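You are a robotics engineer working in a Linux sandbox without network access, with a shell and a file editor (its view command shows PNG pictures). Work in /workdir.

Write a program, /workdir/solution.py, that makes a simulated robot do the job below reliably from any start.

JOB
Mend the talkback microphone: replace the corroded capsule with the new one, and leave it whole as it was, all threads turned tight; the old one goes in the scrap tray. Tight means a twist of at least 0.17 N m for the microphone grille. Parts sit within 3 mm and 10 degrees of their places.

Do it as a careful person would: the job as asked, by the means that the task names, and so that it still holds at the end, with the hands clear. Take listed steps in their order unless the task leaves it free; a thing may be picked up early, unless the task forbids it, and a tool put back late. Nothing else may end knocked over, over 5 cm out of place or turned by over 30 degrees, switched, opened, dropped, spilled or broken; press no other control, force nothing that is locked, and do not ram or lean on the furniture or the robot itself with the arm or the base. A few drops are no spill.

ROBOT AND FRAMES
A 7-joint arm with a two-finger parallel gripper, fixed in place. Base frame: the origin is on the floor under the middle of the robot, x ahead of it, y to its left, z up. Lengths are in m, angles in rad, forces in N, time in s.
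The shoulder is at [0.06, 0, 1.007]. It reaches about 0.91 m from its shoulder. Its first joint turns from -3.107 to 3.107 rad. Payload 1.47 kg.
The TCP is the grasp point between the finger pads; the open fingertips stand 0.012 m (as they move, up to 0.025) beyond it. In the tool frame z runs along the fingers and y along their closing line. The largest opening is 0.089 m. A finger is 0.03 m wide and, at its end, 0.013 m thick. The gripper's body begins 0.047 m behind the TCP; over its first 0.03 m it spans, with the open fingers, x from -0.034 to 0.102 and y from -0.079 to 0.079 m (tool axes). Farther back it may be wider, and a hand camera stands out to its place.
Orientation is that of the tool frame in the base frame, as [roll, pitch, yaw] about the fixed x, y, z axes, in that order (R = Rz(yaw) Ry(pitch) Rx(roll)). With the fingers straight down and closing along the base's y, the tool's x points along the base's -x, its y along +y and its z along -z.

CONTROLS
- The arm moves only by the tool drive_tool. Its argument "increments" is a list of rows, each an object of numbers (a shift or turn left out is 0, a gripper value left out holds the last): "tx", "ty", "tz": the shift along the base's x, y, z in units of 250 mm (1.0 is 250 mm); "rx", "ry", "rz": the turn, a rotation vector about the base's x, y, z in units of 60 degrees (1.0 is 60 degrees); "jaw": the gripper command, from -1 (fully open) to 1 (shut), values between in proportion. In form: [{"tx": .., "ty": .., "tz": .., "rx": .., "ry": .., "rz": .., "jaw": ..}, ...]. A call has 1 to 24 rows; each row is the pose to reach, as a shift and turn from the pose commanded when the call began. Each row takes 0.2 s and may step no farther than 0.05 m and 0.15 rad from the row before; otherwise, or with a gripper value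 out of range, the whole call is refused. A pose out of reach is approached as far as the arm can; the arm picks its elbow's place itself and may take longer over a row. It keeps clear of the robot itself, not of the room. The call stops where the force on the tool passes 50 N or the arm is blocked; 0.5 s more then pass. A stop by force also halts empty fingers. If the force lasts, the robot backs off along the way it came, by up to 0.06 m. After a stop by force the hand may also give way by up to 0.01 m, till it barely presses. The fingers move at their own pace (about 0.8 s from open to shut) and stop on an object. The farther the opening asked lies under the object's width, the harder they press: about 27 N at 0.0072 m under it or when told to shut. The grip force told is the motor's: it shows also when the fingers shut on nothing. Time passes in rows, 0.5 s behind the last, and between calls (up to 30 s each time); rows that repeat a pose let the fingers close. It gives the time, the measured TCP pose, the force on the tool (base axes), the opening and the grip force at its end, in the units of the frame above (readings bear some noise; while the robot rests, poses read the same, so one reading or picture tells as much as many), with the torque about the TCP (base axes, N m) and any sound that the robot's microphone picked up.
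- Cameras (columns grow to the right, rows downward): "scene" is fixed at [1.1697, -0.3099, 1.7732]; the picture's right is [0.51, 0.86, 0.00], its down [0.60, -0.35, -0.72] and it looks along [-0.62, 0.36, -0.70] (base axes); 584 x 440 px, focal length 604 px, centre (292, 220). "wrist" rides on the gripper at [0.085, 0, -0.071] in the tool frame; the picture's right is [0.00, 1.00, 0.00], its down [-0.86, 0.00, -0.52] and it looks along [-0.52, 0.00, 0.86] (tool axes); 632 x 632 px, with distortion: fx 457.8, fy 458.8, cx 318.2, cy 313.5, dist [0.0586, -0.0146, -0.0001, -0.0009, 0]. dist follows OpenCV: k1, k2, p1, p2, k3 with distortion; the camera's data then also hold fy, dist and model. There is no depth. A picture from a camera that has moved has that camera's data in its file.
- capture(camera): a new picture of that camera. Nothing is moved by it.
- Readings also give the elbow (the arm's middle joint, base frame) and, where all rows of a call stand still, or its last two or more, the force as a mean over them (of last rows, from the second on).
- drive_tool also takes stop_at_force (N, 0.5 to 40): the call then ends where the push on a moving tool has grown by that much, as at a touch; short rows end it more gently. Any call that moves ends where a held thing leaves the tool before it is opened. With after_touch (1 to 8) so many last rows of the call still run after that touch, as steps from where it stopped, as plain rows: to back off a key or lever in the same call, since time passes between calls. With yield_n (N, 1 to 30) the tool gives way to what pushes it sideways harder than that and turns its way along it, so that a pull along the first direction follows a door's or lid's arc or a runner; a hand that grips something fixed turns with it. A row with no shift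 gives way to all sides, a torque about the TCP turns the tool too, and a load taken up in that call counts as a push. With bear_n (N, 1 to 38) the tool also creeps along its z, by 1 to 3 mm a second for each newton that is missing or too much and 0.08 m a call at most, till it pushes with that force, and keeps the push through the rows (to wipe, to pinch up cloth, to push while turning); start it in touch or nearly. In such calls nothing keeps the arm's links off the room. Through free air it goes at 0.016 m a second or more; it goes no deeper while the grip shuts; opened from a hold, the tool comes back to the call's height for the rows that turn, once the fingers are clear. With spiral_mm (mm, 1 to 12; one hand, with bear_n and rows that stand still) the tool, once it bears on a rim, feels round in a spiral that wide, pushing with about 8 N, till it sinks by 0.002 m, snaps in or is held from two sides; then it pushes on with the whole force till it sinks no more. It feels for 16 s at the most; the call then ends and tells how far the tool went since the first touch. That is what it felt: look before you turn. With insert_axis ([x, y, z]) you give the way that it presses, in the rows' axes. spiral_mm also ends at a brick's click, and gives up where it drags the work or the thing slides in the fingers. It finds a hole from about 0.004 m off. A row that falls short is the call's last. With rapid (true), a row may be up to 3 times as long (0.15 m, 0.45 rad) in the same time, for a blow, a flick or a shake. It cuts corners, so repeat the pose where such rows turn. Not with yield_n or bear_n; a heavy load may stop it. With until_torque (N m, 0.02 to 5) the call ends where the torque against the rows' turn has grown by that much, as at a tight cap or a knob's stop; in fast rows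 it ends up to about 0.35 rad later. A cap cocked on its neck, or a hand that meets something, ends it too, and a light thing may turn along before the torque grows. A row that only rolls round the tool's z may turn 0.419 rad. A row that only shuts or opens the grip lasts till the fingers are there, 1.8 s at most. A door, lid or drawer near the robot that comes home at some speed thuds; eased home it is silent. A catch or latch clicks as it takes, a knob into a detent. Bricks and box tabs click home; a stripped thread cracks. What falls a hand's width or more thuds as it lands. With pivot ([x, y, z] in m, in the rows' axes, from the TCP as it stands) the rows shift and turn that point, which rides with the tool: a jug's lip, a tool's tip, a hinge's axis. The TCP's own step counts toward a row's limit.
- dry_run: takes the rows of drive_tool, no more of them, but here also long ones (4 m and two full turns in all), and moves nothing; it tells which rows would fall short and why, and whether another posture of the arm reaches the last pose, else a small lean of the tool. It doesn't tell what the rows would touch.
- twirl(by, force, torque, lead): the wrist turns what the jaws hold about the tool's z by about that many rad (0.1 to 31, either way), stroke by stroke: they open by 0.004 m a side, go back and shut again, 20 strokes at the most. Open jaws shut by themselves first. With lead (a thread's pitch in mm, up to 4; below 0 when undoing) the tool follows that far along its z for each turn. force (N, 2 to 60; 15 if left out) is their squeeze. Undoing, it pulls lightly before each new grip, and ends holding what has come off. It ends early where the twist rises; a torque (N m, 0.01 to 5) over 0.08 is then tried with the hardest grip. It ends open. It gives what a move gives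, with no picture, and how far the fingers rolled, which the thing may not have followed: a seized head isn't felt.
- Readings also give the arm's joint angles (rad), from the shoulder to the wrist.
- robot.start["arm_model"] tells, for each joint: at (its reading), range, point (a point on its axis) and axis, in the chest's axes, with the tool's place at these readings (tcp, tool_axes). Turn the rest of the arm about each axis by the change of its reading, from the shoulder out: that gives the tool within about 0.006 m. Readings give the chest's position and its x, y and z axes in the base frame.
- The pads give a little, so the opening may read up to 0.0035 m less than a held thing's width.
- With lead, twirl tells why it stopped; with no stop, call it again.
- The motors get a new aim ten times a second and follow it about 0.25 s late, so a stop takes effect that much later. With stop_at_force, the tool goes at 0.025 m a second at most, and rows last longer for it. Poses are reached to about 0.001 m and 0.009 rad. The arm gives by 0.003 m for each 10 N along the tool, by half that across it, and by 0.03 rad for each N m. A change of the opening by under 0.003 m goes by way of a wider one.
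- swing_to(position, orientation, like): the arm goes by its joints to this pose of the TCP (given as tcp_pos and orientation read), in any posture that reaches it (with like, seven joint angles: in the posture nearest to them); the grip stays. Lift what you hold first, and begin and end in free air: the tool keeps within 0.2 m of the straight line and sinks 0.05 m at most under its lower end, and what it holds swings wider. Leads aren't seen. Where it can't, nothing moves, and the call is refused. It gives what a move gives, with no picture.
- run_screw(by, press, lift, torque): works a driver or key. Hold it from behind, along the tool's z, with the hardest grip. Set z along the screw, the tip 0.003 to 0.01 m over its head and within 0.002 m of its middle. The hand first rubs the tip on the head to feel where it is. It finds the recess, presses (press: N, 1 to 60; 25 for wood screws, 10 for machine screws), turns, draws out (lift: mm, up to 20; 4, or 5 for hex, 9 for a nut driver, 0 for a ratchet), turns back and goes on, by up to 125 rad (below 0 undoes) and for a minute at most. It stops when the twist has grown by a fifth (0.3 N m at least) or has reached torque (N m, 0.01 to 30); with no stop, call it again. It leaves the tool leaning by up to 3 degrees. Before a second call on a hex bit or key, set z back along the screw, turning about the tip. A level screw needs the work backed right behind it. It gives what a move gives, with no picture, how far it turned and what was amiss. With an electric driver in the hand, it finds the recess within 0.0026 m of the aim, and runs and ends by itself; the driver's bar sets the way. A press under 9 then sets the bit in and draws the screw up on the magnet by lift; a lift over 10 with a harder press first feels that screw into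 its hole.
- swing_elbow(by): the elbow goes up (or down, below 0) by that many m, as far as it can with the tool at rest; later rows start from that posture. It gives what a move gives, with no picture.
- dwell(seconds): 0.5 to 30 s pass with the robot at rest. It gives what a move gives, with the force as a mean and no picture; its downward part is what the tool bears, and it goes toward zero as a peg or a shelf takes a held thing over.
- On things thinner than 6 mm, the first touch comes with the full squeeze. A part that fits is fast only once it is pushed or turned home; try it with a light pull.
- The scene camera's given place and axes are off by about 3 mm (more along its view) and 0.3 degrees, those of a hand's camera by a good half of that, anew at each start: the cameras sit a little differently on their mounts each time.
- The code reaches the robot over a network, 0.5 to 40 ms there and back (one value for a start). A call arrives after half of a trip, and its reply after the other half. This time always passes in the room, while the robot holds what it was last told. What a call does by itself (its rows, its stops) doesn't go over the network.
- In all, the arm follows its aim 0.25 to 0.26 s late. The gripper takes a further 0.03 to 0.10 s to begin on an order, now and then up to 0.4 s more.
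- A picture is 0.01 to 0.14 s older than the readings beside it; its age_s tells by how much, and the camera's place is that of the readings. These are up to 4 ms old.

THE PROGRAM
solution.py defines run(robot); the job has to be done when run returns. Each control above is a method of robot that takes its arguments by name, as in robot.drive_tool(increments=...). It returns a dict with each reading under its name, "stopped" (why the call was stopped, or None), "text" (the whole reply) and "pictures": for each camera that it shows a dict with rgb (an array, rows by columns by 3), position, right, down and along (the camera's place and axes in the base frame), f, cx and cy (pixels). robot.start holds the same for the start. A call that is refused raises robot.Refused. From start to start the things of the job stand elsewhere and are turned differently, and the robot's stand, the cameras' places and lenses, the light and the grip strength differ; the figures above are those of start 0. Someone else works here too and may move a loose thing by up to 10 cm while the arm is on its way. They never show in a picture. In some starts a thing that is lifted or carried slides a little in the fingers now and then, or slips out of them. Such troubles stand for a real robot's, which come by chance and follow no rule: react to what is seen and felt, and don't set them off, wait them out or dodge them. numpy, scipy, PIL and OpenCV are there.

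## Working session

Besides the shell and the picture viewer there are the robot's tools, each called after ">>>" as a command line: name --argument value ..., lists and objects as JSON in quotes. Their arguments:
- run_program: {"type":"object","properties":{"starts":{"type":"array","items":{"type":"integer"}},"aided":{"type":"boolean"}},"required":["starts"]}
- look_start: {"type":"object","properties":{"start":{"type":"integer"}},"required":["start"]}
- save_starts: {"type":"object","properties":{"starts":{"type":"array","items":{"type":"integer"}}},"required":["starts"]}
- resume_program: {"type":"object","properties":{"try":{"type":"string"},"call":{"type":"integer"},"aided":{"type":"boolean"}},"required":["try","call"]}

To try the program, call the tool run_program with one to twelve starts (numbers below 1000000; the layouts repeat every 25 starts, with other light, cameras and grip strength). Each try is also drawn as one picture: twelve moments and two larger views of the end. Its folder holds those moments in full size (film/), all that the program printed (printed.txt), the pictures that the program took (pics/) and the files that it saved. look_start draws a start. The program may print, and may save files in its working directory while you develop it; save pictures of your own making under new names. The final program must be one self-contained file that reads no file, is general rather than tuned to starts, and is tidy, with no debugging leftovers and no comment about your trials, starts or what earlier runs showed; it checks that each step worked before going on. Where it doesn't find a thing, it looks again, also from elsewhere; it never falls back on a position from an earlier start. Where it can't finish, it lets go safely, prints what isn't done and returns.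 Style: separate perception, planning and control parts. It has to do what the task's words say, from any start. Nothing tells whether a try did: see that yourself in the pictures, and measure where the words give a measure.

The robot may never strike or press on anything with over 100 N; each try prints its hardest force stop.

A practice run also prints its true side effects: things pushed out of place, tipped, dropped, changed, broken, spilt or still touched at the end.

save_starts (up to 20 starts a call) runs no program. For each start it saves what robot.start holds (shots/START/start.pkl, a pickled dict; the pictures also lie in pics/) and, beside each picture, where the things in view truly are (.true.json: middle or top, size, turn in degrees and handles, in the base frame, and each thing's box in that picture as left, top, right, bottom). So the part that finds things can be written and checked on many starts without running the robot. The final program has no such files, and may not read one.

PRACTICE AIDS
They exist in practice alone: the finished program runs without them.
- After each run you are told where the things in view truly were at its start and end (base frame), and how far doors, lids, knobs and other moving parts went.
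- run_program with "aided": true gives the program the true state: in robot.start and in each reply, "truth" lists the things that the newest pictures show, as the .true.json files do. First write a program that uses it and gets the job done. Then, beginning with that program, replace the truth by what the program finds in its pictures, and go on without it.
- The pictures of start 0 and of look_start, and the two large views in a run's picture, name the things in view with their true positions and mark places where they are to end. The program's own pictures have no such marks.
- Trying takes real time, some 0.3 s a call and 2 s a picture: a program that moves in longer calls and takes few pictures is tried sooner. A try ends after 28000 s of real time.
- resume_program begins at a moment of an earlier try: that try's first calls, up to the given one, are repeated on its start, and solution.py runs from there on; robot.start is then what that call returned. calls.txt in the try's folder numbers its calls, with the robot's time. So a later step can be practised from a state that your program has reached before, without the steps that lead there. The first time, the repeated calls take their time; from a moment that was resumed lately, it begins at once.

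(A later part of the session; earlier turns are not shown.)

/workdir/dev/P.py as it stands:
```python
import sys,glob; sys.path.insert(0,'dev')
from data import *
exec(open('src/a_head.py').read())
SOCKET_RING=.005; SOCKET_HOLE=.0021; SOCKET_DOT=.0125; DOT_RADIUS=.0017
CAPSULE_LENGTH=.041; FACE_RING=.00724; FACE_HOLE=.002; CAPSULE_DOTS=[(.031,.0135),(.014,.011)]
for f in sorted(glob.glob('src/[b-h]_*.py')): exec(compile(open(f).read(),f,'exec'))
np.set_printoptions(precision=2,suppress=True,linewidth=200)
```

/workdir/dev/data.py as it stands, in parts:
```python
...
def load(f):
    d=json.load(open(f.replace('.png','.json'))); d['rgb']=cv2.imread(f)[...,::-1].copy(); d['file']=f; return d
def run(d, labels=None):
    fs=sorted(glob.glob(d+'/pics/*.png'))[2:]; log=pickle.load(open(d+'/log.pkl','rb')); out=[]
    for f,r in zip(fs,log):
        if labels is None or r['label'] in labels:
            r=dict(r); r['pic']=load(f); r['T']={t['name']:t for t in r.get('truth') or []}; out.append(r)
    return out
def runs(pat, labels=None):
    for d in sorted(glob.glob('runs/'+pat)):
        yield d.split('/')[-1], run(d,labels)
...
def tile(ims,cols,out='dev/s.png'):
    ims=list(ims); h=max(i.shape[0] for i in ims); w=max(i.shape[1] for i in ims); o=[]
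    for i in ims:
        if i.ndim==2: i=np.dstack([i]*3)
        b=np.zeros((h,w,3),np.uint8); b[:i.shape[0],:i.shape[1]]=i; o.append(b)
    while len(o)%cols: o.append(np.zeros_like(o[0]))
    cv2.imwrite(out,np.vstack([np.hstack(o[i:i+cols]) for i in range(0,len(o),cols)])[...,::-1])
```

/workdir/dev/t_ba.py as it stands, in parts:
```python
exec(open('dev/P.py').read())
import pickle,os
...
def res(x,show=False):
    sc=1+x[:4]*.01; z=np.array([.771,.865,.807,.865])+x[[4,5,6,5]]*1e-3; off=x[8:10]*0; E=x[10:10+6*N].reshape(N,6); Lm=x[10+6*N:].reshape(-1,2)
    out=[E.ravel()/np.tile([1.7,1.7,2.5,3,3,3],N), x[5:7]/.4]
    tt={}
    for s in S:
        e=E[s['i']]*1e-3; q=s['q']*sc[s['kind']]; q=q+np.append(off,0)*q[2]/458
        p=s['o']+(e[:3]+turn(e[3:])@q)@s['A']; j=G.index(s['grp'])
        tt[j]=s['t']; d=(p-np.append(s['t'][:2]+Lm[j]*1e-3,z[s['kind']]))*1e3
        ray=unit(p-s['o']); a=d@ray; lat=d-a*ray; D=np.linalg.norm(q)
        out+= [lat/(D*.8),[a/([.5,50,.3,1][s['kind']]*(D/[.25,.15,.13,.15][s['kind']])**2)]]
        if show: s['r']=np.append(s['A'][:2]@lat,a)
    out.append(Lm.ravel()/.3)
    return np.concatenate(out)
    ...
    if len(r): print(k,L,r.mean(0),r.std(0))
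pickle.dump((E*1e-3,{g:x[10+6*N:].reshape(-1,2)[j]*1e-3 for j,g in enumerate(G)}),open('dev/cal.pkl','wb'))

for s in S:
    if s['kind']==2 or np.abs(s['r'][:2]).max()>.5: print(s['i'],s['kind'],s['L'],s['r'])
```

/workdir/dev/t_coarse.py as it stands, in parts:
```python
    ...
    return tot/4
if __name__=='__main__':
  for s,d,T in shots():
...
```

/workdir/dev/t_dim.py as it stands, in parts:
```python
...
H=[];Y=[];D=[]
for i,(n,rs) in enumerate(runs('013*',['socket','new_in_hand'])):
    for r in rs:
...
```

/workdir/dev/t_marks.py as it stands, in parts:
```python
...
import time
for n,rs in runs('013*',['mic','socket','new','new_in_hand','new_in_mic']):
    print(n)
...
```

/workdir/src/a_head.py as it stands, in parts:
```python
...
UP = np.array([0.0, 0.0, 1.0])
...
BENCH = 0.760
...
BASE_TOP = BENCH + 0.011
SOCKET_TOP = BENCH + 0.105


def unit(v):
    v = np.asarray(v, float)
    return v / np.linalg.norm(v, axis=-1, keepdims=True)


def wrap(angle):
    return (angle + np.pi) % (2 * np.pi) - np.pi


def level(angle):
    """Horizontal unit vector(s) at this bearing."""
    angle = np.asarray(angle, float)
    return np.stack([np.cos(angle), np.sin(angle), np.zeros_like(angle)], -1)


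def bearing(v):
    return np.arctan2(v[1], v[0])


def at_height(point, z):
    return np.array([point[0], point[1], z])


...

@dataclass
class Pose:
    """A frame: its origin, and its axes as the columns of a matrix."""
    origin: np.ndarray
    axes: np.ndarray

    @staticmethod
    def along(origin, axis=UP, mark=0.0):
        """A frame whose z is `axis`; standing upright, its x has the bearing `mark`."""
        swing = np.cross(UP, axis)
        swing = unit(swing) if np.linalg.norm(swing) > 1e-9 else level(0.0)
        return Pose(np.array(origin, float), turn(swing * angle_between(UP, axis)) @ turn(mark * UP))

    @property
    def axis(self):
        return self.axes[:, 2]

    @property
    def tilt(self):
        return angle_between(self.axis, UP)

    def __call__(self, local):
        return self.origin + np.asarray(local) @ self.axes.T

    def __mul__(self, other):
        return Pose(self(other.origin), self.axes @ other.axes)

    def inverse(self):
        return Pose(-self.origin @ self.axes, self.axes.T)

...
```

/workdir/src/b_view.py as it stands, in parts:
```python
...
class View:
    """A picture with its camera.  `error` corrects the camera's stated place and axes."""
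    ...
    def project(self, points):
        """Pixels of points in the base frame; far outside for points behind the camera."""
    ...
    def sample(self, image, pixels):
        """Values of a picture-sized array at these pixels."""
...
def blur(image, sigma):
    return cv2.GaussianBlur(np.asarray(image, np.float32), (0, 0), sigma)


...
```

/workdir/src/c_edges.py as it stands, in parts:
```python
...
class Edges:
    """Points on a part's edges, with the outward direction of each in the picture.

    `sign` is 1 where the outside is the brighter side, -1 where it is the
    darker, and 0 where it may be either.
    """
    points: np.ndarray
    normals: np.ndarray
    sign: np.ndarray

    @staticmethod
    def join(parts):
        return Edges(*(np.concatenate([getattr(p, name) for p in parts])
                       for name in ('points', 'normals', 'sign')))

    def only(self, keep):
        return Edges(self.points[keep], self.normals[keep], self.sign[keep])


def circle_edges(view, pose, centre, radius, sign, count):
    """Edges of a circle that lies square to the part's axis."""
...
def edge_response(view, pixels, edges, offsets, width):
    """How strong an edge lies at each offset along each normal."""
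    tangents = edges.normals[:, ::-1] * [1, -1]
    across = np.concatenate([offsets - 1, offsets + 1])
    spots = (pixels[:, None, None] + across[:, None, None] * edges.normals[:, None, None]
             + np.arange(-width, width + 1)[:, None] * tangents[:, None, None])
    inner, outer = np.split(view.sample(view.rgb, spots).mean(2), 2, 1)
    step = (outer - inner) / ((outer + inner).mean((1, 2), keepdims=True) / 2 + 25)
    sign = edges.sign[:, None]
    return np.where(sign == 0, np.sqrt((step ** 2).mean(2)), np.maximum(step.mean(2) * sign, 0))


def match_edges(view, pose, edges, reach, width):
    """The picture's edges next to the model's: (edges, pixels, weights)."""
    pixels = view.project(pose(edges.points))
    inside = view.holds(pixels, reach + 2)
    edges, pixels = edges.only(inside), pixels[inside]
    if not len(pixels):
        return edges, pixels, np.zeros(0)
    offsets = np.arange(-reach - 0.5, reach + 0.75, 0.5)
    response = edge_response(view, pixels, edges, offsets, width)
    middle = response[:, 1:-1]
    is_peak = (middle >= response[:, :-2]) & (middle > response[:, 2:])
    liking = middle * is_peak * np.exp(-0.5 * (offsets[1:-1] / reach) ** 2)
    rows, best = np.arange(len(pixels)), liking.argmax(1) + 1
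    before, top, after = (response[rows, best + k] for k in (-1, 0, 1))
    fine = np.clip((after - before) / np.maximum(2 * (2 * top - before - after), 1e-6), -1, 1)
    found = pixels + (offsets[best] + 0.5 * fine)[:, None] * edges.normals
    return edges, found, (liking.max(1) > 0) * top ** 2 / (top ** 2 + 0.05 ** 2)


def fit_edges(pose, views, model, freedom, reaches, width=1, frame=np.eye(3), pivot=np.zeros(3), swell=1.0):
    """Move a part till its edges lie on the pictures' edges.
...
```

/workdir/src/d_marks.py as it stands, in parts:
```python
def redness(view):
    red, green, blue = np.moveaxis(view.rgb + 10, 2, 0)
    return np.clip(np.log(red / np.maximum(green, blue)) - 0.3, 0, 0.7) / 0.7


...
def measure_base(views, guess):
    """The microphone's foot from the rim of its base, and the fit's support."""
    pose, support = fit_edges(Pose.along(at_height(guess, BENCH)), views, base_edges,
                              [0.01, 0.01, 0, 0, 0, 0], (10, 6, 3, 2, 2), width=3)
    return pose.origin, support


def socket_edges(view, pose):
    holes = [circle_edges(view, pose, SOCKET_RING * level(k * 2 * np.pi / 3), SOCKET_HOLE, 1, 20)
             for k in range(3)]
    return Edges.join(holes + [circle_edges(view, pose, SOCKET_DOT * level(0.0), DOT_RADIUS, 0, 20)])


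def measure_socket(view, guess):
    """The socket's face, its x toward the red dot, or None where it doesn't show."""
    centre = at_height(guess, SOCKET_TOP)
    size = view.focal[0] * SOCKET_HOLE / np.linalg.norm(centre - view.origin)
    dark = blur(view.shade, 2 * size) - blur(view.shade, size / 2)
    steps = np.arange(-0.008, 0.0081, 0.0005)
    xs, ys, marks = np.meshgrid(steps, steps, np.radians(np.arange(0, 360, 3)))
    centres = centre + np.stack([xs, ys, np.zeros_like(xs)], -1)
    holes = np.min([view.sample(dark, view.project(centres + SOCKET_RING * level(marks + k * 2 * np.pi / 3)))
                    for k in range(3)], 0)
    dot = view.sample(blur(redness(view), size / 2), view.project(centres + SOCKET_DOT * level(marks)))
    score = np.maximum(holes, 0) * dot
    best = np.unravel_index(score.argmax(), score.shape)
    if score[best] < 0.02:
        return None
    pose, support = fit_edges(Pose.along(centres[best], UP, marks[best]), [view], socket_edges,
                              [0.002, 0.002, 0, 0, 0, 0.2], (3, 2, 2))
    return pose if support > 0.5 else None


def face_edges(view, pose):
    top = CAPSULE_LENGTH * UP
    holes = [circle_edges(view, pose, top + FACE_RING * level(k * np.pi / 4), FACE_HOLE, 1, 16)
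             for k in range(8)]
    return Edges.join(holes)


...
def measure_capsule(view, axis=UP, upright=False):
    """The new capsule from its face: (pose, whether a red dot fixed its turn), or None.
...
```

```bash
cd /workdir && python - <<'EOF'
s=open('src/d_marks.py').read()
a=s.index("def socket_edges"); b=s.index("def measure_socket")
s=s[:a]+'''def socket_edges(view, pose):
    holes = [circle_edges(view, pose, hole, SOCKET_HOLE_RADIUS, 1, 20) for hole in SOCKET_HOLES]
    return Edges.join(holes + [circle_edges(view, pose, SOCKET_DOT, DOT_RADIUS, 0, 20),
                               circle_edges(view, pose, 0 * UP, NECK_RADIUS, 0, 48)])


'''+s[b:]
s=s.replace("view.focal[0] * SOCKET_HOLE /","view.focal[0] * SOCKET_HOLE_RADIUS /")
a=s.index("    holes = np.min("); b=s.index("    score = np.maximum(holes")
s=s[:a]+'''
    def value(image, spot):
        return view.sample(image, view.project(centres + spot[0] * level(marks) + spot[1] * level(marks + np.pi / 2)))

    holes = np.min([value(dark, hole) for hole in SOCKET_HOLES], 0)
    dot = value(blur(redness(view), size / 2), SOCKET_DOT)
'''+s[b:]
s=s.replace("[0.002, 0.002, 0, 0, 0, 0.2], (3, 2, 2))","[0.002, 0.002, 0.002, 0, 0, 0.2], (3, 2, 2))")
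s=s.replace("FACE_HOLE,","FACE_HOLE_RADIUS,")
open('src/d_marks.py','w').write(s)
s=open('src/a_head.py').read()
s=s.replace("SOCKET_TOP = BENCH + 0.105\n","""SOCKET_TOP = BENCH + 0.105
NECK_RADIUS = 0.015
SOCKET_HOLES = np.array([[0.0045, 0, 0], [-0.002, 0.0045, 0], [-0.002, -0.0045, 0]])
SOCKET_HOLE_RADIUS = 0.0021
SOCKET_DOT = np.array([0.01255, 0, 0])
DOT_RADIUS = 0.0017
CAPSULE_LENGTH = 0.041
CAPSULE_DOTS = [(0.0136, 0.011), (0.0337, 0.0135)]
FACE_RING = 0.00724
FACE_HOLE_RADIUS = 0.002
""")
open('src/a_head.py','w').write(s)
s=open('dev/P.py').read()
s='\n'.join(l for l in s.split('\n') if not l.startswith(('SOCKET','CAPSULE')))
open('dev/P.py','w').write(s)
EOF
cat > dev/v3.py <<'EOF'
exec(open('dev/P.py').read())
import pickle
E,LM=pickle.load(open('dev/cal.pkl','rb'))
def g(x): return (255*(np.clip(x,0,255)/255.)**0.6).astype(np.uint8)
def meridian(v,p,zmax,rmax,res=1e-4):
    # plane through the axis, facing the camera
    side=unit(np.cross(p.axis,v.origin-p.origin))
    Z,R=np.meshgrid(np.arange(zmax,-.012,-res),np.arange(-rmax,rmax,res),indexing='ij')
    im=g(v.sample(v.rgb,v.project(p.origin+Z[...,None]*p.axis+R[...,None]*side)))
    return im
def overlay(v,p,prof,k=4,half=125):
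    c=v.project(p(prof[len(prof)//2][0]*UP)); x0,y0=int(c[0]-half),int(c[1]-half)
    M=np.array([[k,0,-x0*k],[0,k,-y0*k]],float); im=cv2.warpAffine(g(v.rgb),M,(2*half*k,2*half*k),flags=cv2.INTER_CUBIC)
    for z,r in prof:
        px=(v.project(p(z*UP+r*level(np.linspace(0,2*np.pi,90))))-[x0,y0])*k
        for q in px: cv2.circle(im,tuple(np.round(q).astype(int)),1,(0,255,0),-1)
    return im
if __name__=='__main__':
  ims=[]
  names=[n for n,_ in runs('013*',[])]
  i=names.index('013_start10'); rs=run('runs/013_start10')
  r=[r for r in rs if r['label']=='new_in_hand'][1]; v=View(r['pic'],E[i]); p,_=measure_capsule(v)
  ims.append(overlay(v,p,[(.008,.011),(.021,.011),(.021,.0135),(.041,.0135)],k=5,half=95))
  r=[r for r in rs if r['label']=='new_in_mic'][0]; v=View(r['pic'],E[i]); p,_=measure_capsule(v)
  ims.append(overlay(v,p,[(-.003,.0185),(-.003,.015),(.008,.015),(.008,.011),(.021,.011),(.021,.0135),(.041,.0135)],k=7,half=68))
  tile(ims,2)
EOF
python dev/v3.py
```

```text
(no output)
```

View /workdir/dev/s.png

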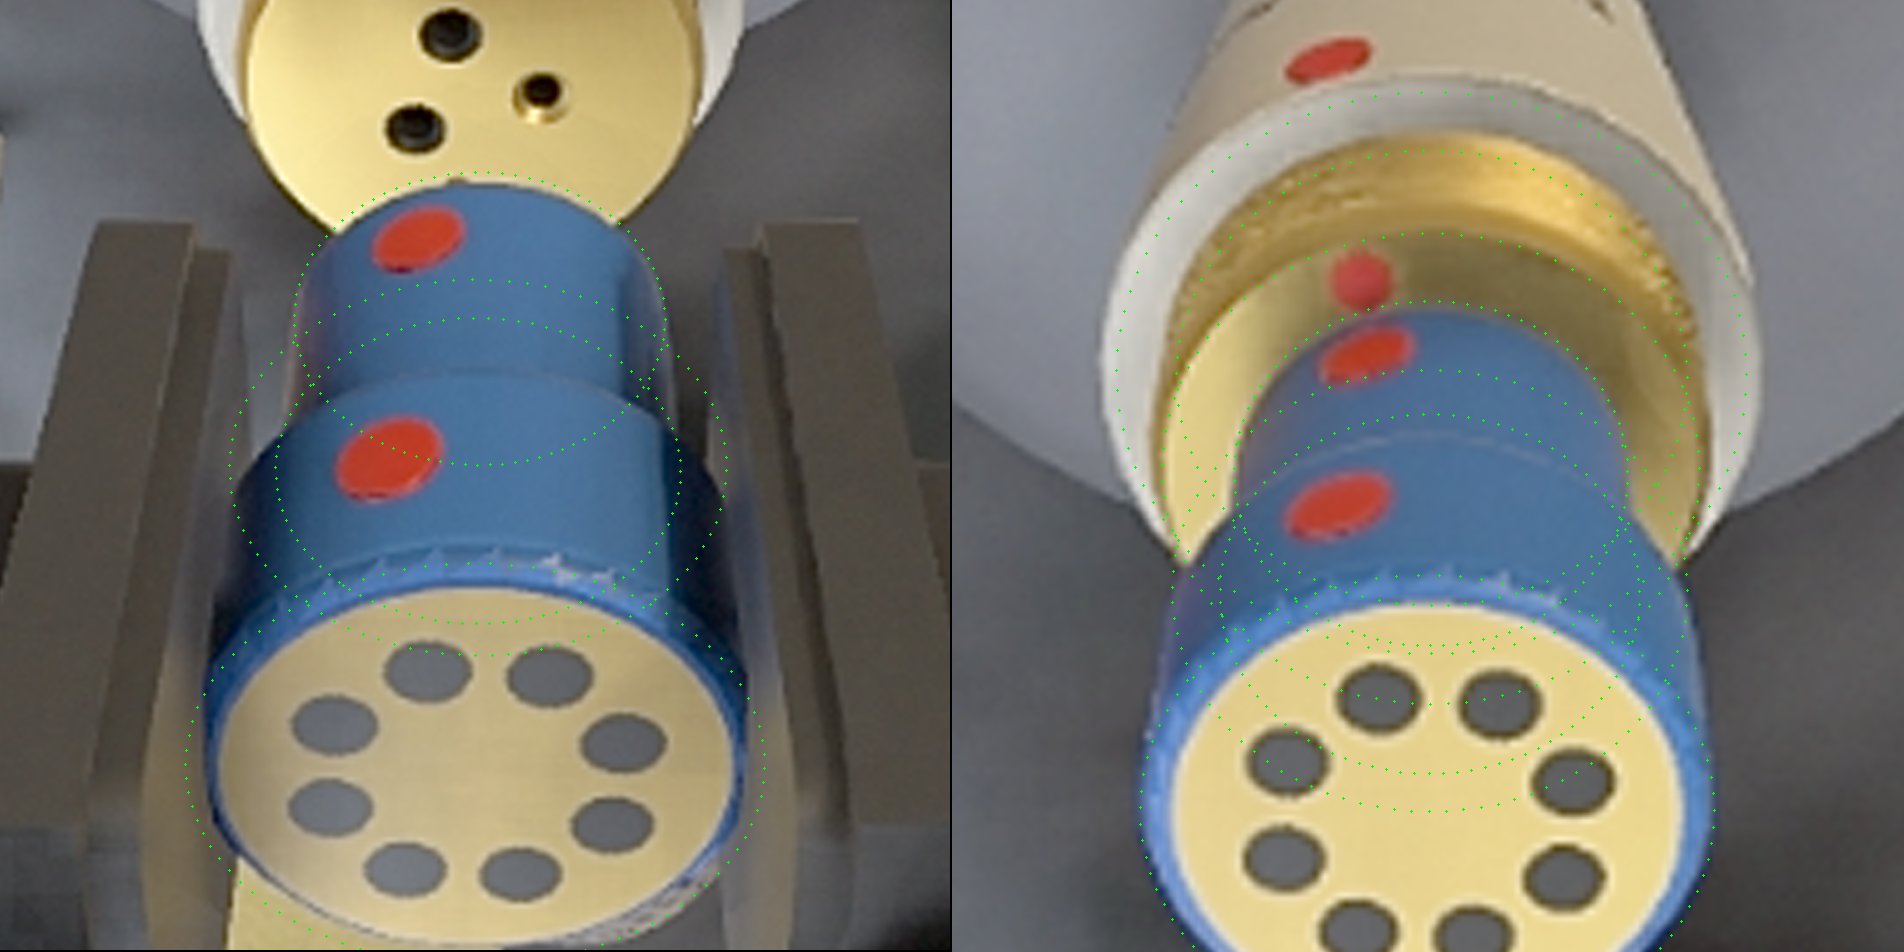

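```bash
cd /workdir && cat > dev/v4.py <<'EOF'
exec(open('dev/v3.py').read().split("if __name__")[0])
v=View(load('runs/005_start1/pics/009_wrist.png'),E[1]); b,s=measure_base([v],[.622,.204,.76]); print(b,s)
p=Pose.along(at_height(b,.854))
dome=[(.0357+.0245*np.sin(a),.0245*np.cos(a)) for a in np.radians([20,40,60,75])]
prof=[(0,.019),(.012,.019),(.02,.0235),(.028,.025),(.0355,.025)]+dome
ims=[overlay(v,p,prof,k=4,half=120)]
rs=run('runs/013_start1'); r=[r for r in rs if r['label']=='mic'][1]; v=View(r['pic'],E[1]); b,s=measure_base([v],b)
ims.append(overlay(v,Pose.along(at_height(b,.854)),prof,k=5,half=96))
tile(ims,2)
EOF
python dev/v4.py
```

```text
[0.62 0.21 0.76] 0.7596641490567033
```

View /workdir/dev/s.png

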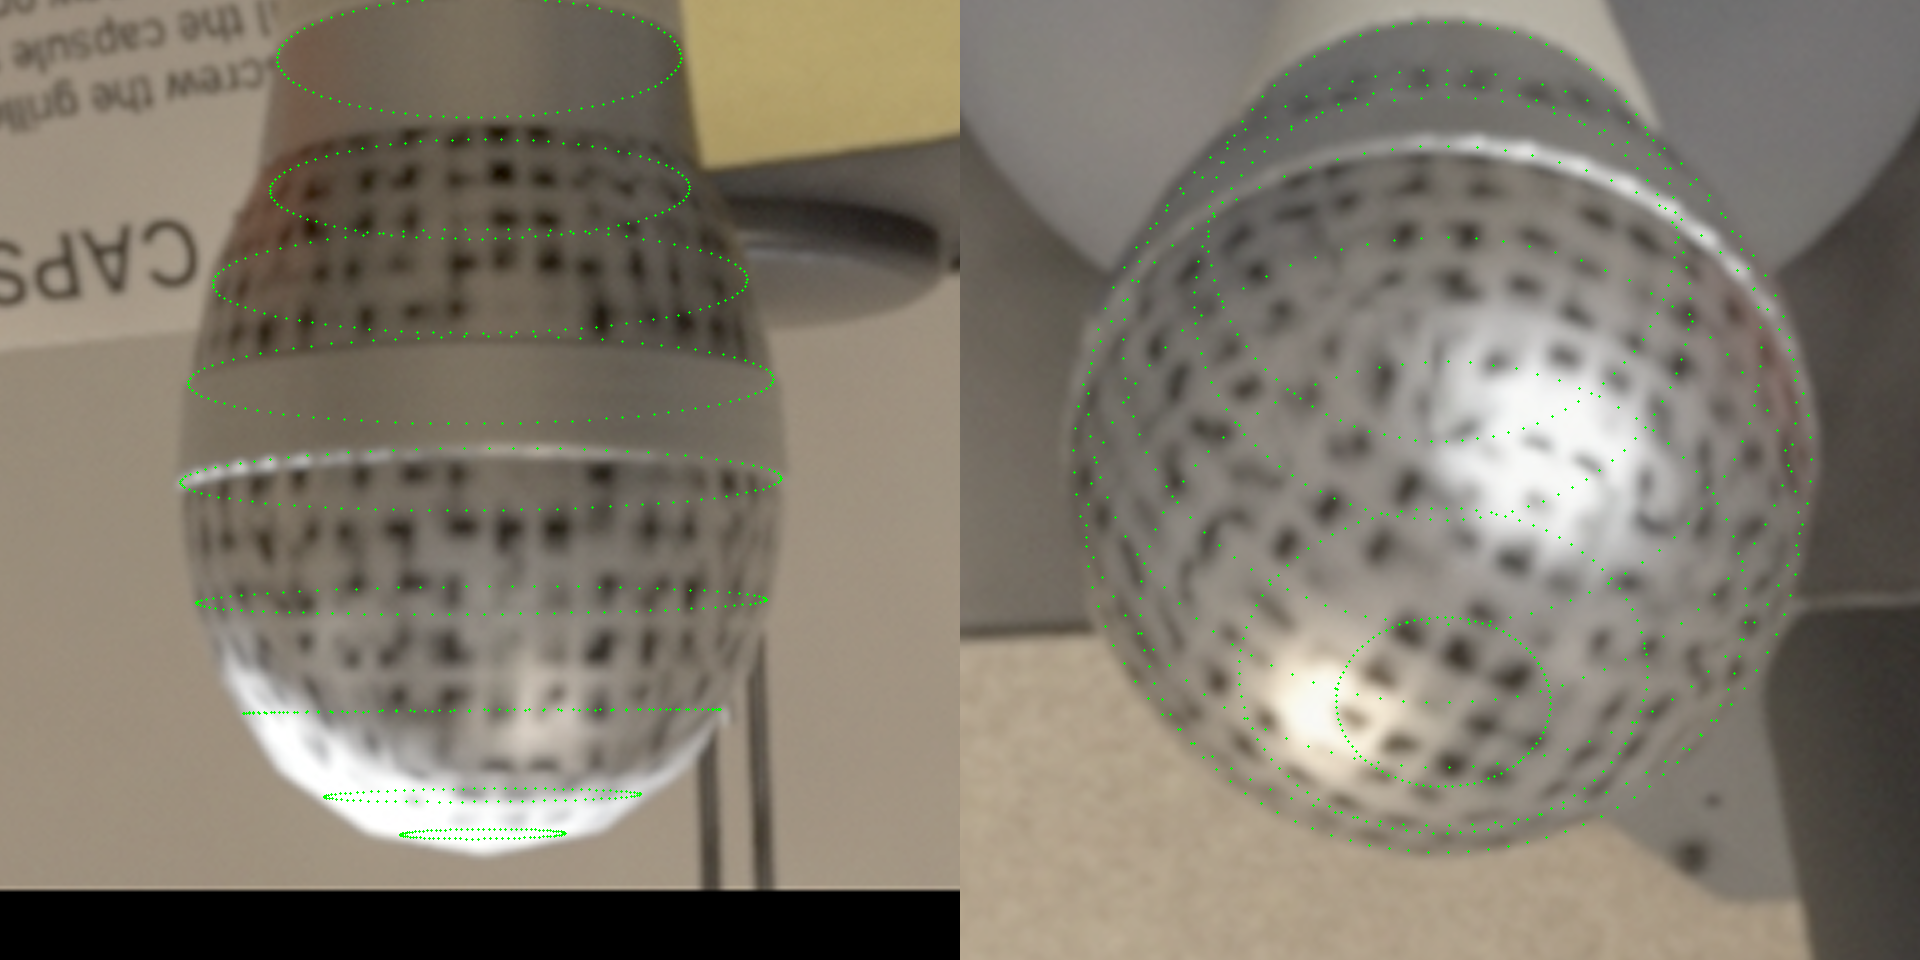

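```bash
cd /workdir && python - <<'EOF'
s=open('src/c_edges.py').read()
s=s.replace("""    `sign` is 1 where the outside is the brighter side, -1 where it is the
    darker, and 0 where it may be either.""","""    `sign` is 1 where the outside is the brighter side, -1 where it is the
    darker, 0 where it may be either, and RIDGE for a thin bright line.""")
s=s.replace("\n@dataclass\nclass Edges:","\nRIDGE = 2\n\n\n@dataclass\nclass Edges:")
a=s.index("    across = np.concatenate"); b=s.index("def match_edges")
s=s[:a]+'''    across = np.concatenate([offsets + k for k in (-3, -1, 0, 1, 3)])
    spots = (pixels[:, None, None] + across[:, None, None] * edges.normals[:, None, None]
             + np.arange(-width, width + 1)[:, None] * tangents[:, None, None])
    far_in, inner, middle, outer, far_out = np.split(view.sample(view.rgb, spots).mean(2), 5, 1)
    light = middle.mean((1, 2), keepdims=True) + 25
    step, ridge = (outer - inner) / light, np.minimum(middle - far_in, middle - far_out) / light
    sign = edges.sign[:, None]
    return np.select([sign == 0, sign == RIDGE], [np.sqrt((step ** 2).mean(2)), np.maximum(ridge.mean(2), 0)],
                     np.maximum(step.mean(2) * sign, 0))


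'''+s[b:]
open('src/c_edges.py','w').write(s)
s=open('src/a_head.py').read()
s=s.replace("CAPSULE_DOTS = [(0.0136, 0.011), (0.0337, 0.0135)]","CAPSULE_DOTS = [(0.0134, 0.0107), (0.0337, 0.0136)]")
s+='''
@dataclass
class Solid:
    """A turned part, as convex pieces that are lists of (height, radius)."""
    pieces: list
    waist: float
    width: float
    lying_tilt: float

    def rings(self, piece, count):
        spokes = level(np.arange(count) * 2 * np.pi / count)
        return np.concatenate([z * UP + radius * spokes for z, radius in piece])

    def skin(self, count=24):
        return np.concatenate([self.rings(piece, count) for piece in self.pieces])


GRILLE = Solid([[(0.0, 0.0193), (0.011, 0.0195)],
                [(0.011, 0.0195), (0.019, 0.0233), (0.0285, 0.0253), (0.0352, 0.0253),
                 (0.0451, 0.0231), (0.0532, 0.0177), (0.0586, 0.0096), (0.0605, 0.0001)]],
               waist=0.032, width=0.0505, lying_tilt=np.radians(90))
GRILLE_RIM = (0.0352, 0.025)
CAPSULE = Solid([[(0.008, 0.0105), (0.0245, 0.0105)],
                 [(0.0245, 0.0135), (0.040, 0.0135), (0.041, 0.0125)]],
                waist=0.032, width=0.027, lying_tilt=np.radians(80))

'''
open('src/a_head.py','w').write(s)
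EOF
cat > src/e_solids.py <<'EOF'

def outline_edges(view, pose, solid, spacing=3.0):
    """The edges of a turned part's outline, evenly spread."""
    hulls = []
    for piece in solid.pieces:
        points = solid.rings(piece, 64)
        pixels = view.project(pose(points)).astype(np.float32)
        ring = cv2.convexHull(pixels, returnPoints=False).ravel()
        hulls.append((points[np.append(ring, ring[0])], pixels[np.append(ring, ring[0])]))
    parts = []
    for points, pixels in hulls:
        sides = np.diff(pixels, axis=0)
        way = np.append(0, np.cumsum(np.linalg.norm(sides, axis=1)))
        stops = np.linspace(0, way[-1], max(12, int(way[-1] / spacing)), endpoint=False)
        side = np.searchsorted(way, stops, 'right') - 1
        points = np.stack([np.interp(stops, way, points[:, k]) for k in range(3)], 1)
        normals = unit(sides[side][:, ::-1] * [1, -1] + 1e-9)
        beyond = view.project(pose(points)) + 0.7 * normals
        bare = [all(cv2.pointPolygonTest(other, (float(x), float(y)), False) < 0
                    for _, other in hulls if other is not pixels) for x, y in beyond]
        parts.append(Edges(points, normals, np.zeros(len(points), int)).only(np.array(bare)))
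    return Edges.join(parts)


def grille_edges(view, pose):
    """The grille's outline and the near side of the bright rim of its band."""
    rim = circle_edges(view, pose, GRILLE_RIM[0] * UP, GRILLE_RIM[1], RIDGE, 160)
    spokes = unit(rim.points * [1, 1, 0]) @ pose.axes.T
    facing = (spokes * unit(view.origin - pose(rim.points))).sum(1) > 0.1
    return Edges.join([outline_edges(view, pose, GRILLE), rim.only(facing)])

EOF
cat > dev/t_grille.py <<'EOF'
exec(open('dev/P.py').read())
import pickle
E,LM=pickle.load(open('dev/cal.pkl','rb'))
acc={}; ridge=[]
for i,(n,rs) in enumerate(runs('013*',['mic','end'])):
    for r in rs:
        v=View(r['pic'],E[i]); t=r['T']['talkback microphone']
        b,s=measure_base([v],t['centre']); p0=Pose.along(at_height(b,.854))
        p,s=fit_edges(p0,[v],grille_edges,[.003,.003,.003,.1,.1,0],(4,3,2,2),width=4,pivot=.035*UP,swell=.3)
        h=unit((p.origin-v.origin)*[1,1,0]); d=(p(.035*UP)-p0(.035*UP))*1000
        acc.setdefault('fit',[]).append([d@h,d@np.cross(UP,h),d[2],np.degrees(p.axis@h),np.degrees(p.axis@np.cross(UP,h)),s])
        p,s=fit_edges(p0,[v],grille_edges,[.0005,.0005,0,0,0,0],(3,2),width=4,swell=0)
        e,f,w=match_edges(v,p,grille_edges(v,p),3,4); m=((f-v.project(p(e.points)))*e.normals).sum(1)*np.linalg.norm(p(e.points)-v.origin,axis=1)/458*1000
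        for z,mm,ww,sg in zip(e.points[:,2],m,w,e.sign):
            if ww>.5: acc.setdefault('ridge' if sg==2 else int(z*1000/3)*3,[]).append(mm)
a=np.array(acc.pop('fit')); print(a.mean(0),np.median(a,0),a.std(0))
for k in sorted(acc,key=str): print(k,len(acc[k]),np.round(np.percentile(acc[k],[25,50,75]),2))
EOF
python dev/t_grille.py
```

```text
[-0.21 -0.02  0.51 -0.09 -0.06  0.79] [-0.22 -0.03  0.45 -0.1  -0.07  0.79] [0.3  0.24 0.45 0.12 0.13 0.05]
0 1609 [-0.06 -0.01  0.05]
18 442 [0.42 0.56 0.65]
21 111 [0.44 0.59 0.67]
24 103 [0.32 0.47 0.6 ]
27 874 [-0.61  0.08  0.28]
30 117 [0.24 0.3  0.38]
33 836 [0.23 0.39 0.48]
36 157 [0.32 0.44 0.52]
39 128 [0.22 0.35 0.45]
42 154 [0.1  0.22 0.34]
45 1414 [-0.03  0.09  0.25]
48 134 [0.18 0.45 0.56]
51 1366 [-0.06  0.05  0.2 ]
ridge 2479 [-0.03  0.01  0.07]
```

```bash
cd /workdir && python - <<'EOF'
s=open('src/a_head.py').read()
a=s.index("GRILLE = Solid"); b=s.index("GRILLE_RIM")
s=s[:a]+'''GRILLE = Solid([[(0.0, 0.0193), (0.011, 0.0195)],
                [(0.011, 0.0197), (0.0155, 0.0225), (0.021, 0.0245), (0.0285, 0.0256), (0.0352, 0.0256)]
                + [(0.0354 + 0.0251 * np.sin(a), 0.0251 * np.cos(a)) for a in np.radians([15, 30, 45, 60, 75, 89])]],
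               waist=0.032, width=0.0512, lying_tilt=np.radians(90))
'''+s[b:]
open('src/a_head.py','w').write(s)
EOF
python dev/t_grille.py; cat > dev/t_grille2.py <<'EOF'
exec(open('dev/v3.py').read().split("if __name__")[0])
import time
def draw(v,p,e,half=160,k=1):
    im=g(v.rgb).copy()
    for q in v.project(p(e.points)): cv2.circle(im,tuple(np.round(q).astype(int)),1,(0,255,0),-1)
    c=np.clip(v.project(p(.03*UP)).astype(int),half,632-half); return im[c[1]-half:c[1]+half,c[0]-half:c[0]+half]
if __name__=='__main__':
  ims=[]
  for i,(n,rs) in enumerate(runs('013*',['grille_in_hand'])):
    for j,r in enumerate(rs):
        v=View(r['pic'],E[i]); t=r['T'].get('microphone grille')
        if t is None: continue
        tool=Pose(r['pos'],Rotation.from_euler('xyz',r['ori']).as_matrix())
        p0=Pose.along(np.array(t['centre'])-.0302*UP)
        p,s=fit_edges(p0,[v],grille_edges,[.003,.001,.003,.02,.1,0],(8,5,3,2,2),width=5,frame=tool.axes,pivot=.035*UP,swell=.3)
        d=tool.axes.T@(p(.0302*UP)-t['centre'])*1000
        print(n[9:],j,d,'in tool',tool.inverse()(p(.032*UP))*1000,'tilt',np.degrees(tool.axes.T@p.axis)[:2],t['tilt'],'%.2f'%s)
        if j in(2,4): ims.append(draw(v,p,grille_edges(v,p)))
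  tile(ims,6)
EOF
python dev/t_grille2.py
```

```text
[-0.02 -0.01  0.14 -0.07 -0.05  0.91] [-0.02 -0.04  0.11 -0.09 -0.07  0.93] [0.29 0.25 0.4  0.12 0.15 0.05]
0 1478 [-0.05  0.01  0.05]
21 898 [-0.18 -0.1  -0.03]
24 114 [-0.18 -0.12 -0.05]
27 635 [-0.63 -0.12  0.02]
30 125 [-0.03  0.03  0.08]
33 773 [0.02 0.11 0.19]
36 161 [0.05 0.15 0.21]
39 700 [-0.14 -0.02  0.11]
42 146 [0.09 0.17 0.25]
45 1286 [-0.1   0.02  0.14]
48 105 [0.02 0.14 0.22]
51 1020 [-0.1  -0.01  0.09]
ridge 2481 [-0.02  0.03  0.08]
0 0 [-0.5  -0.15  0.39] in tool [-0.43  0.04  8.59] tilt [-1.67  0.2 ] 0 0.58
0 1 [-0.51 -0.31  0.09] in tool [-1.1  -0.04  8.69] tilt [-0.32 -0.04] 0 0.67
1 0 [0.06 0.72 1.27] in tool [1.2  1.04 9.88] tilt [-0.29 -0.02] 0 0.63
1 1 [0.36 1.08 0.37] in tool [1.14 1.1  9.27] tilt [-0.46 -0.11] 0 0.69
1 2 [1.3  1.28 0.42] in tool [2.   0.64 9.42] tilt [-0.45  0.11] 0 0.68
1 3 [1.58 0.45 0.22] in tool [0.72 0.59 8.42] tilt [-0.54  0.16] 0 0.69
1 4 [0.38 0.71 0.61] in tool [0.01 1.12 8.51] tilt [-0.48 -0.18] 0 0.68
1 5 [ 1.19  1.51 -0.31] in tool [1.57 1.2  7.89] tilt [-2.09  0.13] 0 0.51
10 0 [-0.49  0.21  0.6 ] in tool [-0.26  0.12  9.21] tilt [-2.22  0.13] 0 0.60
10 1 [-1.14  0.5  -0.14] in tool [-0.4   0.28  9.16] tilt [-0.2  -0.05] 0 0.74
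10 2 [ 1.23  0.53 -0.14] in tool [1.8  0.08 9.06] tilt [ 0.03 -0.03] 1 0.79
10 3 [ 1.54  0.02 -0.11] in tool [ 1.26 -0.13  7.99] tilt [-0.45 -0.29] 0 0.79
10 4 [-0.74 -0.09  0.44] in tool [-1.19  0.18  7.94] tilt [-0.59 -0.23] 0 0.80
10 5 [-0.63 -0.02  0.06] in tool [-1.2   0.34  7.86] tilt [-2.01  0.14] 1 0.74
11 0 [ 1.13 -0.87  0.53] in tool [ 1.51 -1.23  9.43] tilt [-0.53  0.36] 0 0.76
11 1 [ 1.09 -1.2   0.03] in tool [ 1.35 -1.5   9.73] tilt [-0.38  0.21] 0 0.81
11 2 [-0.75  1.33 -0.39] in tool [-0.94  1.26  9.21] tilt [-0.28  0.28] 0 0.63
11 3 [-1.49  1.22  0.78] in tool [-1.98  1.33  7.98] tilt [-1.1   0.23] 1 0.66
11 4 [ 1.86 -1.16 -0.49] in tool [ 0.81 -1.43  7.32] tilt [-1.15  0.28] 0 0.78
11 5 [ 1.06 -1.1  -0.56] in tool [ 0.77 -1.23  7.15] tilt [-0.93 -0.02] 0 0.73
13 0 [-0.25 -0.3   0.03] in tool [0.45 0.44 7.64] tilt [0.67 1.57] 0 0.40
13 1 [-2.03 -0.73  0.28] in tool [-1.78 -1.1   8.78] tilt [0.56 0.17] 1 0.72
13 2 [-0.05  1.02  1.02] in tool [-0.25  0.56  8.92] tilt [-2.58 -0.34] 1 0.57
13 3 [ 0.72  1.16 -0.42] in tool [0.85 0.85 7.98] tilt [-0.12 -0.12] 0 0.69
13 4 [-1.   -0.58  0.47] in tool [-1.3  -1.09  8.37] tilt [-0.36 -0.15] 0 0.73
13 5 [-2.01 -0.47  0.76] in tool [-1.96 -0.88  8.96] tilt [-1.23  0.2 ] 0 0.62
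2 0 [-0.9   0.83  0.58] in tool [-0.41  0.63 10.48] tilt [0.18 0.29] 1 0.75
2 1 [-1.1   0.73  0.19] in tool [-0.37  0.91  9.99] tilt [0.55 0.25] 1 0.73
2 2 [-0.41  0.91  0.  ] in tool [ 0.13  1.37 10.2 ] tilt [0.45 0.31] 1 0.82
2 3 [-1.53  1.39  0.2 ] in tool [0.04 1.28 7.7 ] tilt [-0.74  0.29] 0 0.82
2 4 [-0.95  0.26  0.78] in tool [-1.35  0.77 11.18] tilt [-1.13  0.14] 1 0.78
2 5 [-1.26  0.25  0.18] in tool [-1.28  0.9  10.78] tilt [-1.45  0.  ] 1 0.77
3 0 [ 0.65 -1.32  0.33] in tool [-0.55 -1.26  8.73] tilt [-3.12  0.11] 0 0.56
3 1 [-1.5  -1.3   0.46] in tool [-1.97 -1.97  9.46] tilt [-0.78  0.24] 0 0.72
3 2 [-0.2   1.18 -0.19] in tool [-1.43  1.57  9.3 ] tilt [-0.66 -0.02] 0 0.73
3 3 [-2.02  0.36  1.02] in tool [-3.23  0.23  8.92] tilt [-1.72 -3.2 ] 0 0.37
3 4 [-0.94 -1.63  0.56] in tool [-2.09 -1.77  8.06] tilt [-0.68  0.05] 0 0.71
3 5 [-1.37 -1.28  0.94] in tool [-1.99 -1.61  8.85] tilt [-3.3  0.1] 0 0.61
5 0 [ 0.05 -0.75 -0.51] in tool [-0.46 -0.78  8.99] tilt [-1.62  0.01] 0 0.63
5 1 [-0.07 -0.97  0.24] in tool [-1.23 -0.86  9.23] tilt [-0.03 -0.25] 0 0.76
5 2 [1.75 0.37 0.04] in tool [0.98 0.45 9.64] tilt [-0.32 -0.4 ] 0 0.69
5 3 [-0.48  0.67  1.87] in tool [0.15 0.13 8.57] tilt [-5.05 -0.36] 0 0.57
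5 4 [-0.26 -1.09  0.44] in tool [ 0.33 -0.9   6.74] tilt [-0.2  -0.03] 0 0.72
5 5 [-0.21 -0.95  0.31] in tool [ 0.16 -0.93  6.81] tilt [-0.47  0.13] 0 0.68
6 0 [-0.   -0.47 -0.11] in tool [ 0.29 -0.48  8.79] tilt [-3.17  0.05] 0 0.52
6 1 [-1.56 -0.07 -0.06] in tool [-1.54 -0.49  9.54] tilt [-0.75  0.11] 0 0.70
6 2 [ 0.86 -0.17 -0.01] in tool [1.16 0.23 9.62] tilt [-0.73  0.19] 2 0.72
7 0 [ 1.82 -1.13  0.73] in tool [ 2.47 -1.25 10.43] tilt [-1.57  0.05] 0 0.58
7 1 [ 1.11 -1.43  0.31] in tool [ 2.29 -1.16 10.51] tilt [-0.57  0.02] 0 0.66
7 2 [ 0.22 -0.75  0.97] in tool [ 0.96 -0.38 11.37] tilt [-1.02  3.59] 0 0.38
7 3 [-0.01 -1.13  0.84] in tool [-0.78 -1.1   8.84] tilt [-0.36  0.38] 0 0.34
7 4 [ 1.08 -0.44  0.03] in tool [ 0.61 -1.08  7.93] tilt [-0.69 -0.13] 0 0.72
7 5 [ 1.63 -1.59  0.02] in tool [ 1.12 -1.07  7.72] tilt [-0.46  0.22] 0 0.74
8 0 [0.94 1.31 0.11] in tool [1.49 1.78 8.51] tilt [-2.15  0.46] 0 0.67
8 1 [ 0.01  1.39 -0.28] in tool [0.7  1.92 9.21] tilt [-0.41  0.22] 0 0.75
8 2 [1.07 1.61 0.5 ] in tool [1.67 1.21 9.4 ] tilt [-0.49  0.18] 0 0.76
8 3 [ 0.43  1.42 -0.12] in tool [-0.2   1.53  9.08] tilt [-0.61 -0.04] 0 0.74
8 4 [-0.64  1.94  0.07] in tool [-1.34  1.61  9.66] tilt [-0.53  0.02] 0 0.74
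8 5 [ 0.81  2.01 -0.87] in tool [0.05 1.67 8.63] tilt [-1.99  0.05] 0 0.60
9 0 [ 0.29 -1.34  0.59] in tool [ 2.25 -1.2   9.98] tilt [-0.47 -0.23] 0 0.67
9 1 [ 1.09 -1.65  0.08] in tool [ 2.3  -1.65  9.58] tilt [-0.57 -0.01] 0 0.67
9 2 [-1.65  0.23  0.99] in tool [ 0.19  0.02 10.01] tilt [ 0.02 -3.82] 0 0.45
9 3 [-1.69  1.53  0.83] in tool [1.08 1.42 1.22] tilt [-1.15 -0.42] 0 0.56
9 4 [ 1.28 -1.21 -0.08] in tool [ 3.95 -1.22  0.53] tilt [-1.04  0.17] 0 0.66
9 5 [ 1.15 -1.65 -0.37] in tool [ 3.94 -1.16  0.43] tilt [-0.59  0.16] 0 0.60
```

```bash
cd /workdir && cat > dev/t_mount.py <<'EOF'
exec(open('dev/P.py').read())
for n,rs in runs('013_start11'):
    for j,r in enumerate(rs):
        v=View(r['pic']); tool=Pose(r['pos'],Rotation.from_euler('xyz',r['ori']).as_matrix())
        c=tool.inverse()*Pose(v.origin,v.axes.T)
        print(r['label'],c.origin*1000,np.degrees(Rotation.from_matrix(c.axes).as_euler('xyz')),'head %.0f'%np.degrees(bearing(-tool.axes[:,0])))
EOF
python dev/t_mount.py
```

```text
over [ 86.27  -1.03 -70.87] [-31.09  -0.06  90.03] head -4
mic [ 86.6   -1.08 -70.66] [-31.22   0.05  89.95] head -7
mic [ 84.02   1.55 -70.56] [-31.21  -0.01  89.93] head 173
mic [ 86.76   0.2  -70.6 ] [-31.09  -0.    89.99] head 45
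grille_in_hand [ 86.23  -1.2  -70.63] [-31.17  -0.06  89.97] head -17
grille_in_hand [ 85.98  -1.55 -70.36] [-31.12   0.04  90.02] head -17
grille_in_hand [ 83.68   1.16 -70.85] [-31.15   0.05  90.01] head 170
grille_on_desk [ 84.1    1.4  -70.67] [-31.2    0.05  90.05] head 170
old [ 86.74  -1.44 -70.92] [-31.19   0.03  90.  ] head -1
old_in_hand [ 86.27  -1.1  -70.91] [-31.14   0.01  89.93] head -1
old_in_hand [ 86.14  -1.11 -70.32] [-31.16   0.04  89.96] head -1
tray [ 86.73  -0.51 -70.53] [-31.12  -0.03  89.96] head 13
tray_after [ 86.56  -0.65 -70.7 ] [-31.07  -0.03  90.01] head 14
socket [ 86.51  -0.96 -70.59] [-31.21  -0.03  90.  ] head -1
socket [ 83.2    0.34 -70.23] [-31.18   0.02  89.99] head -163
new [ 86.7    0.42 -70.83] [-31.12  -0.03  90.  ] head 46
new [ 86.5  -0.7 -70.7] [-31.17   0.02  90.05] head 2
new_in_hand [ 86.6   -0.97 -70.6 ] [-31.16   0.02  89.97] head 2
new_in_hand [ 85.9   -1.36 -70.7 ] [-31.09  -0.02  89.98] head -20
new_in_mic [ 85.61  -1.53 -71.13] [-31.12  -0.02  89.96] head -22
grille_on_desk [ 83.97   0.94 -70.47] [-31.16   0.04  89.93] head 170
grille_on_desk [ 83.94   1.44 -70.79] [-31.08  -0.03  90.02] head 170
grille_in_hand [ 83.99   1.45 -70.72] [-31.19  -0.03  90.03] head 170
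grille_in_hand [ 86.12  -1.54 -70.7 ] [-31.09   0.02  89.97] head -12
grille_in_hand [ 86.2   -1.15 -70.9 ] [-31.12  -0.05  90.01] head -12
end [ 85.02   1.72 -70.86] [-31.14  -0.02  90.01] head 132
```

```bash
cd /workdir && python - <<'EOF'
s=open('dev/data.py').read()
s=s.replace("r=dict(r); r['pic']=load(f);","r=dict(r); r['pic']=load(f); fix(r);")
s=s.replace("def run(d,","""def fix(r):
    from scipy.spatial.transform import Rotation as R
    if r['cam']=='wrist': r['pic']['position']=np.array(r['pos'])+R.from_euler('xyz',r['ori']).apply([.085,0,-.071])
def run(d,""")
open('dev/data.py','w').write(s)
s=open('dev/t_ba.py').read()
s=s.replace("if s['kind']==2 or","if").replace("Lm.ravel()/.3","Lm.ravel()/.5")+"print(x[10+6*N:].std())\n"
open('dev/t_ba.py','w').write(s)
EOF
python dev/t_ba.py
```

```text
scale% [-0.14 -0.37 -0.04  0.08] dz [0.18 0.1  0.1 ] pixoff [-39.98  15.42]
[[-0.21 -0.06  0.23 -1.82  2.63  0.33]
 [-0.47 -0.33 -0.89  0.24  0.43  0.93]
 [ 1.37 -0.48 -1.96  0.62  1.02 -0.24]
 [ 1.77 -0.6   3.19 -5.13  2.11  0.27]
 [-0.48 -0.1   2.65 -4.01  0.51  0.84]
 [ 1.85 -3.17 -4.63 -0.89 -2.68  0.45]
 [ 1.16 -0.5  -2.43  4.56 -1.44 -0.56]
 [ 2.26 -0.23  2.39 -1.46  4.14 -1.23]
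 [-0.28 -1.74 -1.05  0.35 -3.53 -1.85]
 [-0.27 -0.7   1.59  3.21 -2.75  1.56]
 [-0.28 -1.17 -1.07 -0.03  0.78  0.66]
 [ 0.31 -2.38 -1.59  4.57  3.5   0.27]]
[ 0.56 -0.95 -0.3   0.02  0.39  0.12] [1.   0.94 2.26 2.9  2.42 0.91]
0 over [ 0.17 -0.03 -0.33] [0.65 0.26 0.76]
0 mic [ 0.01  0.04 -0.  ] [0.29 0.47 0.32]
0 socket [0.02 0.01 0.07] [0.14 0.12 0.29]
1 socket [-0.01  0.01 -1.02] [0.03 0.06 0.76]
2 new [-0.   -0.02 -0.02] [0.25 0.29 0.6 ]
3 socket [ 0.   -0.02 -0.23] [0.02 0.13 1.58]
1 2 new [-0.18 -0.52  0.78]
5 0 over [ 0.49 -0.57  0.84]
5 0 mic [ 1.32  2.41 -0.51]
5 2 new [ 0.41  0.69 -2.06]
6 3 socket [ 0.03 -0.58 -7.14]
9 0 over [2.25 0.42 0.21]
9 0 mic [-0.28 -1.12  1.24]
9 2 new [-0.69 -0.31 -0.11]
11 0 mic [ 0.02 -0.72 -0.43]
11 0 mic [-0.85  0.24 -0.91]
11 2 new [ 0.6   0.45 -0.1 ]
11 2 new [-0.27 -0.56  1.31]
0.3924254420516498
```

```bash
cd /workdir && python dev/t_grille.py | head -1; python - <<'EOF'
s=open('dev/t_grille2.py').read()
s=s.replace("        print(n[9:],j,d,","        ACC.setdefault(j,[]).append([*d,(tool.inverse()(p(.032*UP))*1000)[1],*np.degrees(tool.axes.T@p.axis)[:2],*(tool.axes.T@(p.origin-p0.origin)*1000)[:2],s])\n        if 0: print(n[9:],j,d,").replace("  ims=[]","  ims=[]; ACC={}")
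s+="  for j,a in ACC.items(): a=np.array(a); print(j,np.median(a,0),a.std(0))\n"
open('dev/t_grille2.py','w').write(s)
EOF
python dev/t_grille2.py
```

```text
[ 0.02 -0.    0.05 -0.06 -0.04  0.91] [ 0.05 -0.05  0.06 -0.06 -0.05  0.93] [0.29 0.22 0.38 0.13 0.15 0.05]
0 [ 0.52 -0.07  0.57  0.02 -1.19  0.18  0.82 -0.03  0.64] [0.68 0.36 0.5  0.18 0.94 0.21 1.1  0.36 0.07]
1 [ 0.06  0.01  0.27 -0.   -0.4   0.13  0.22  0.04  0.71] [0.4  0.31 0.3  0.21 0.42 0.16 0.42 0.33 0.04]
2 [ 0.12  0.15  0.09 -0.07 -0.41  0.13  0.25  0.26  0.73] [0.34 0.37 0.32 0.24 0.5  0.22 0.33 0.37 0.06]
3 [-0.15  0.07  0.17 -0.05 -0.59 -0.03  0.29  0.13  0.7 ] [0.46 0.34 0.32 0.24 0.26 0.22 0.47 0.38 0.06]
4 [ 0.2  -0.06  0.45 -0.02 -0.66 -0.01  0.44 -0.06  0.73] [0.41 0.35 0.4  0.25 0.29 0.13 0.44 0.32 0.04]
5 [ 0.26  0.01  0.24 -0.05 -1.72  0.15  0.89 -0.04  0.66] [0.66 0.34 0.64 0.25 0.88 0.12 0.85 0.31 0.09]
```

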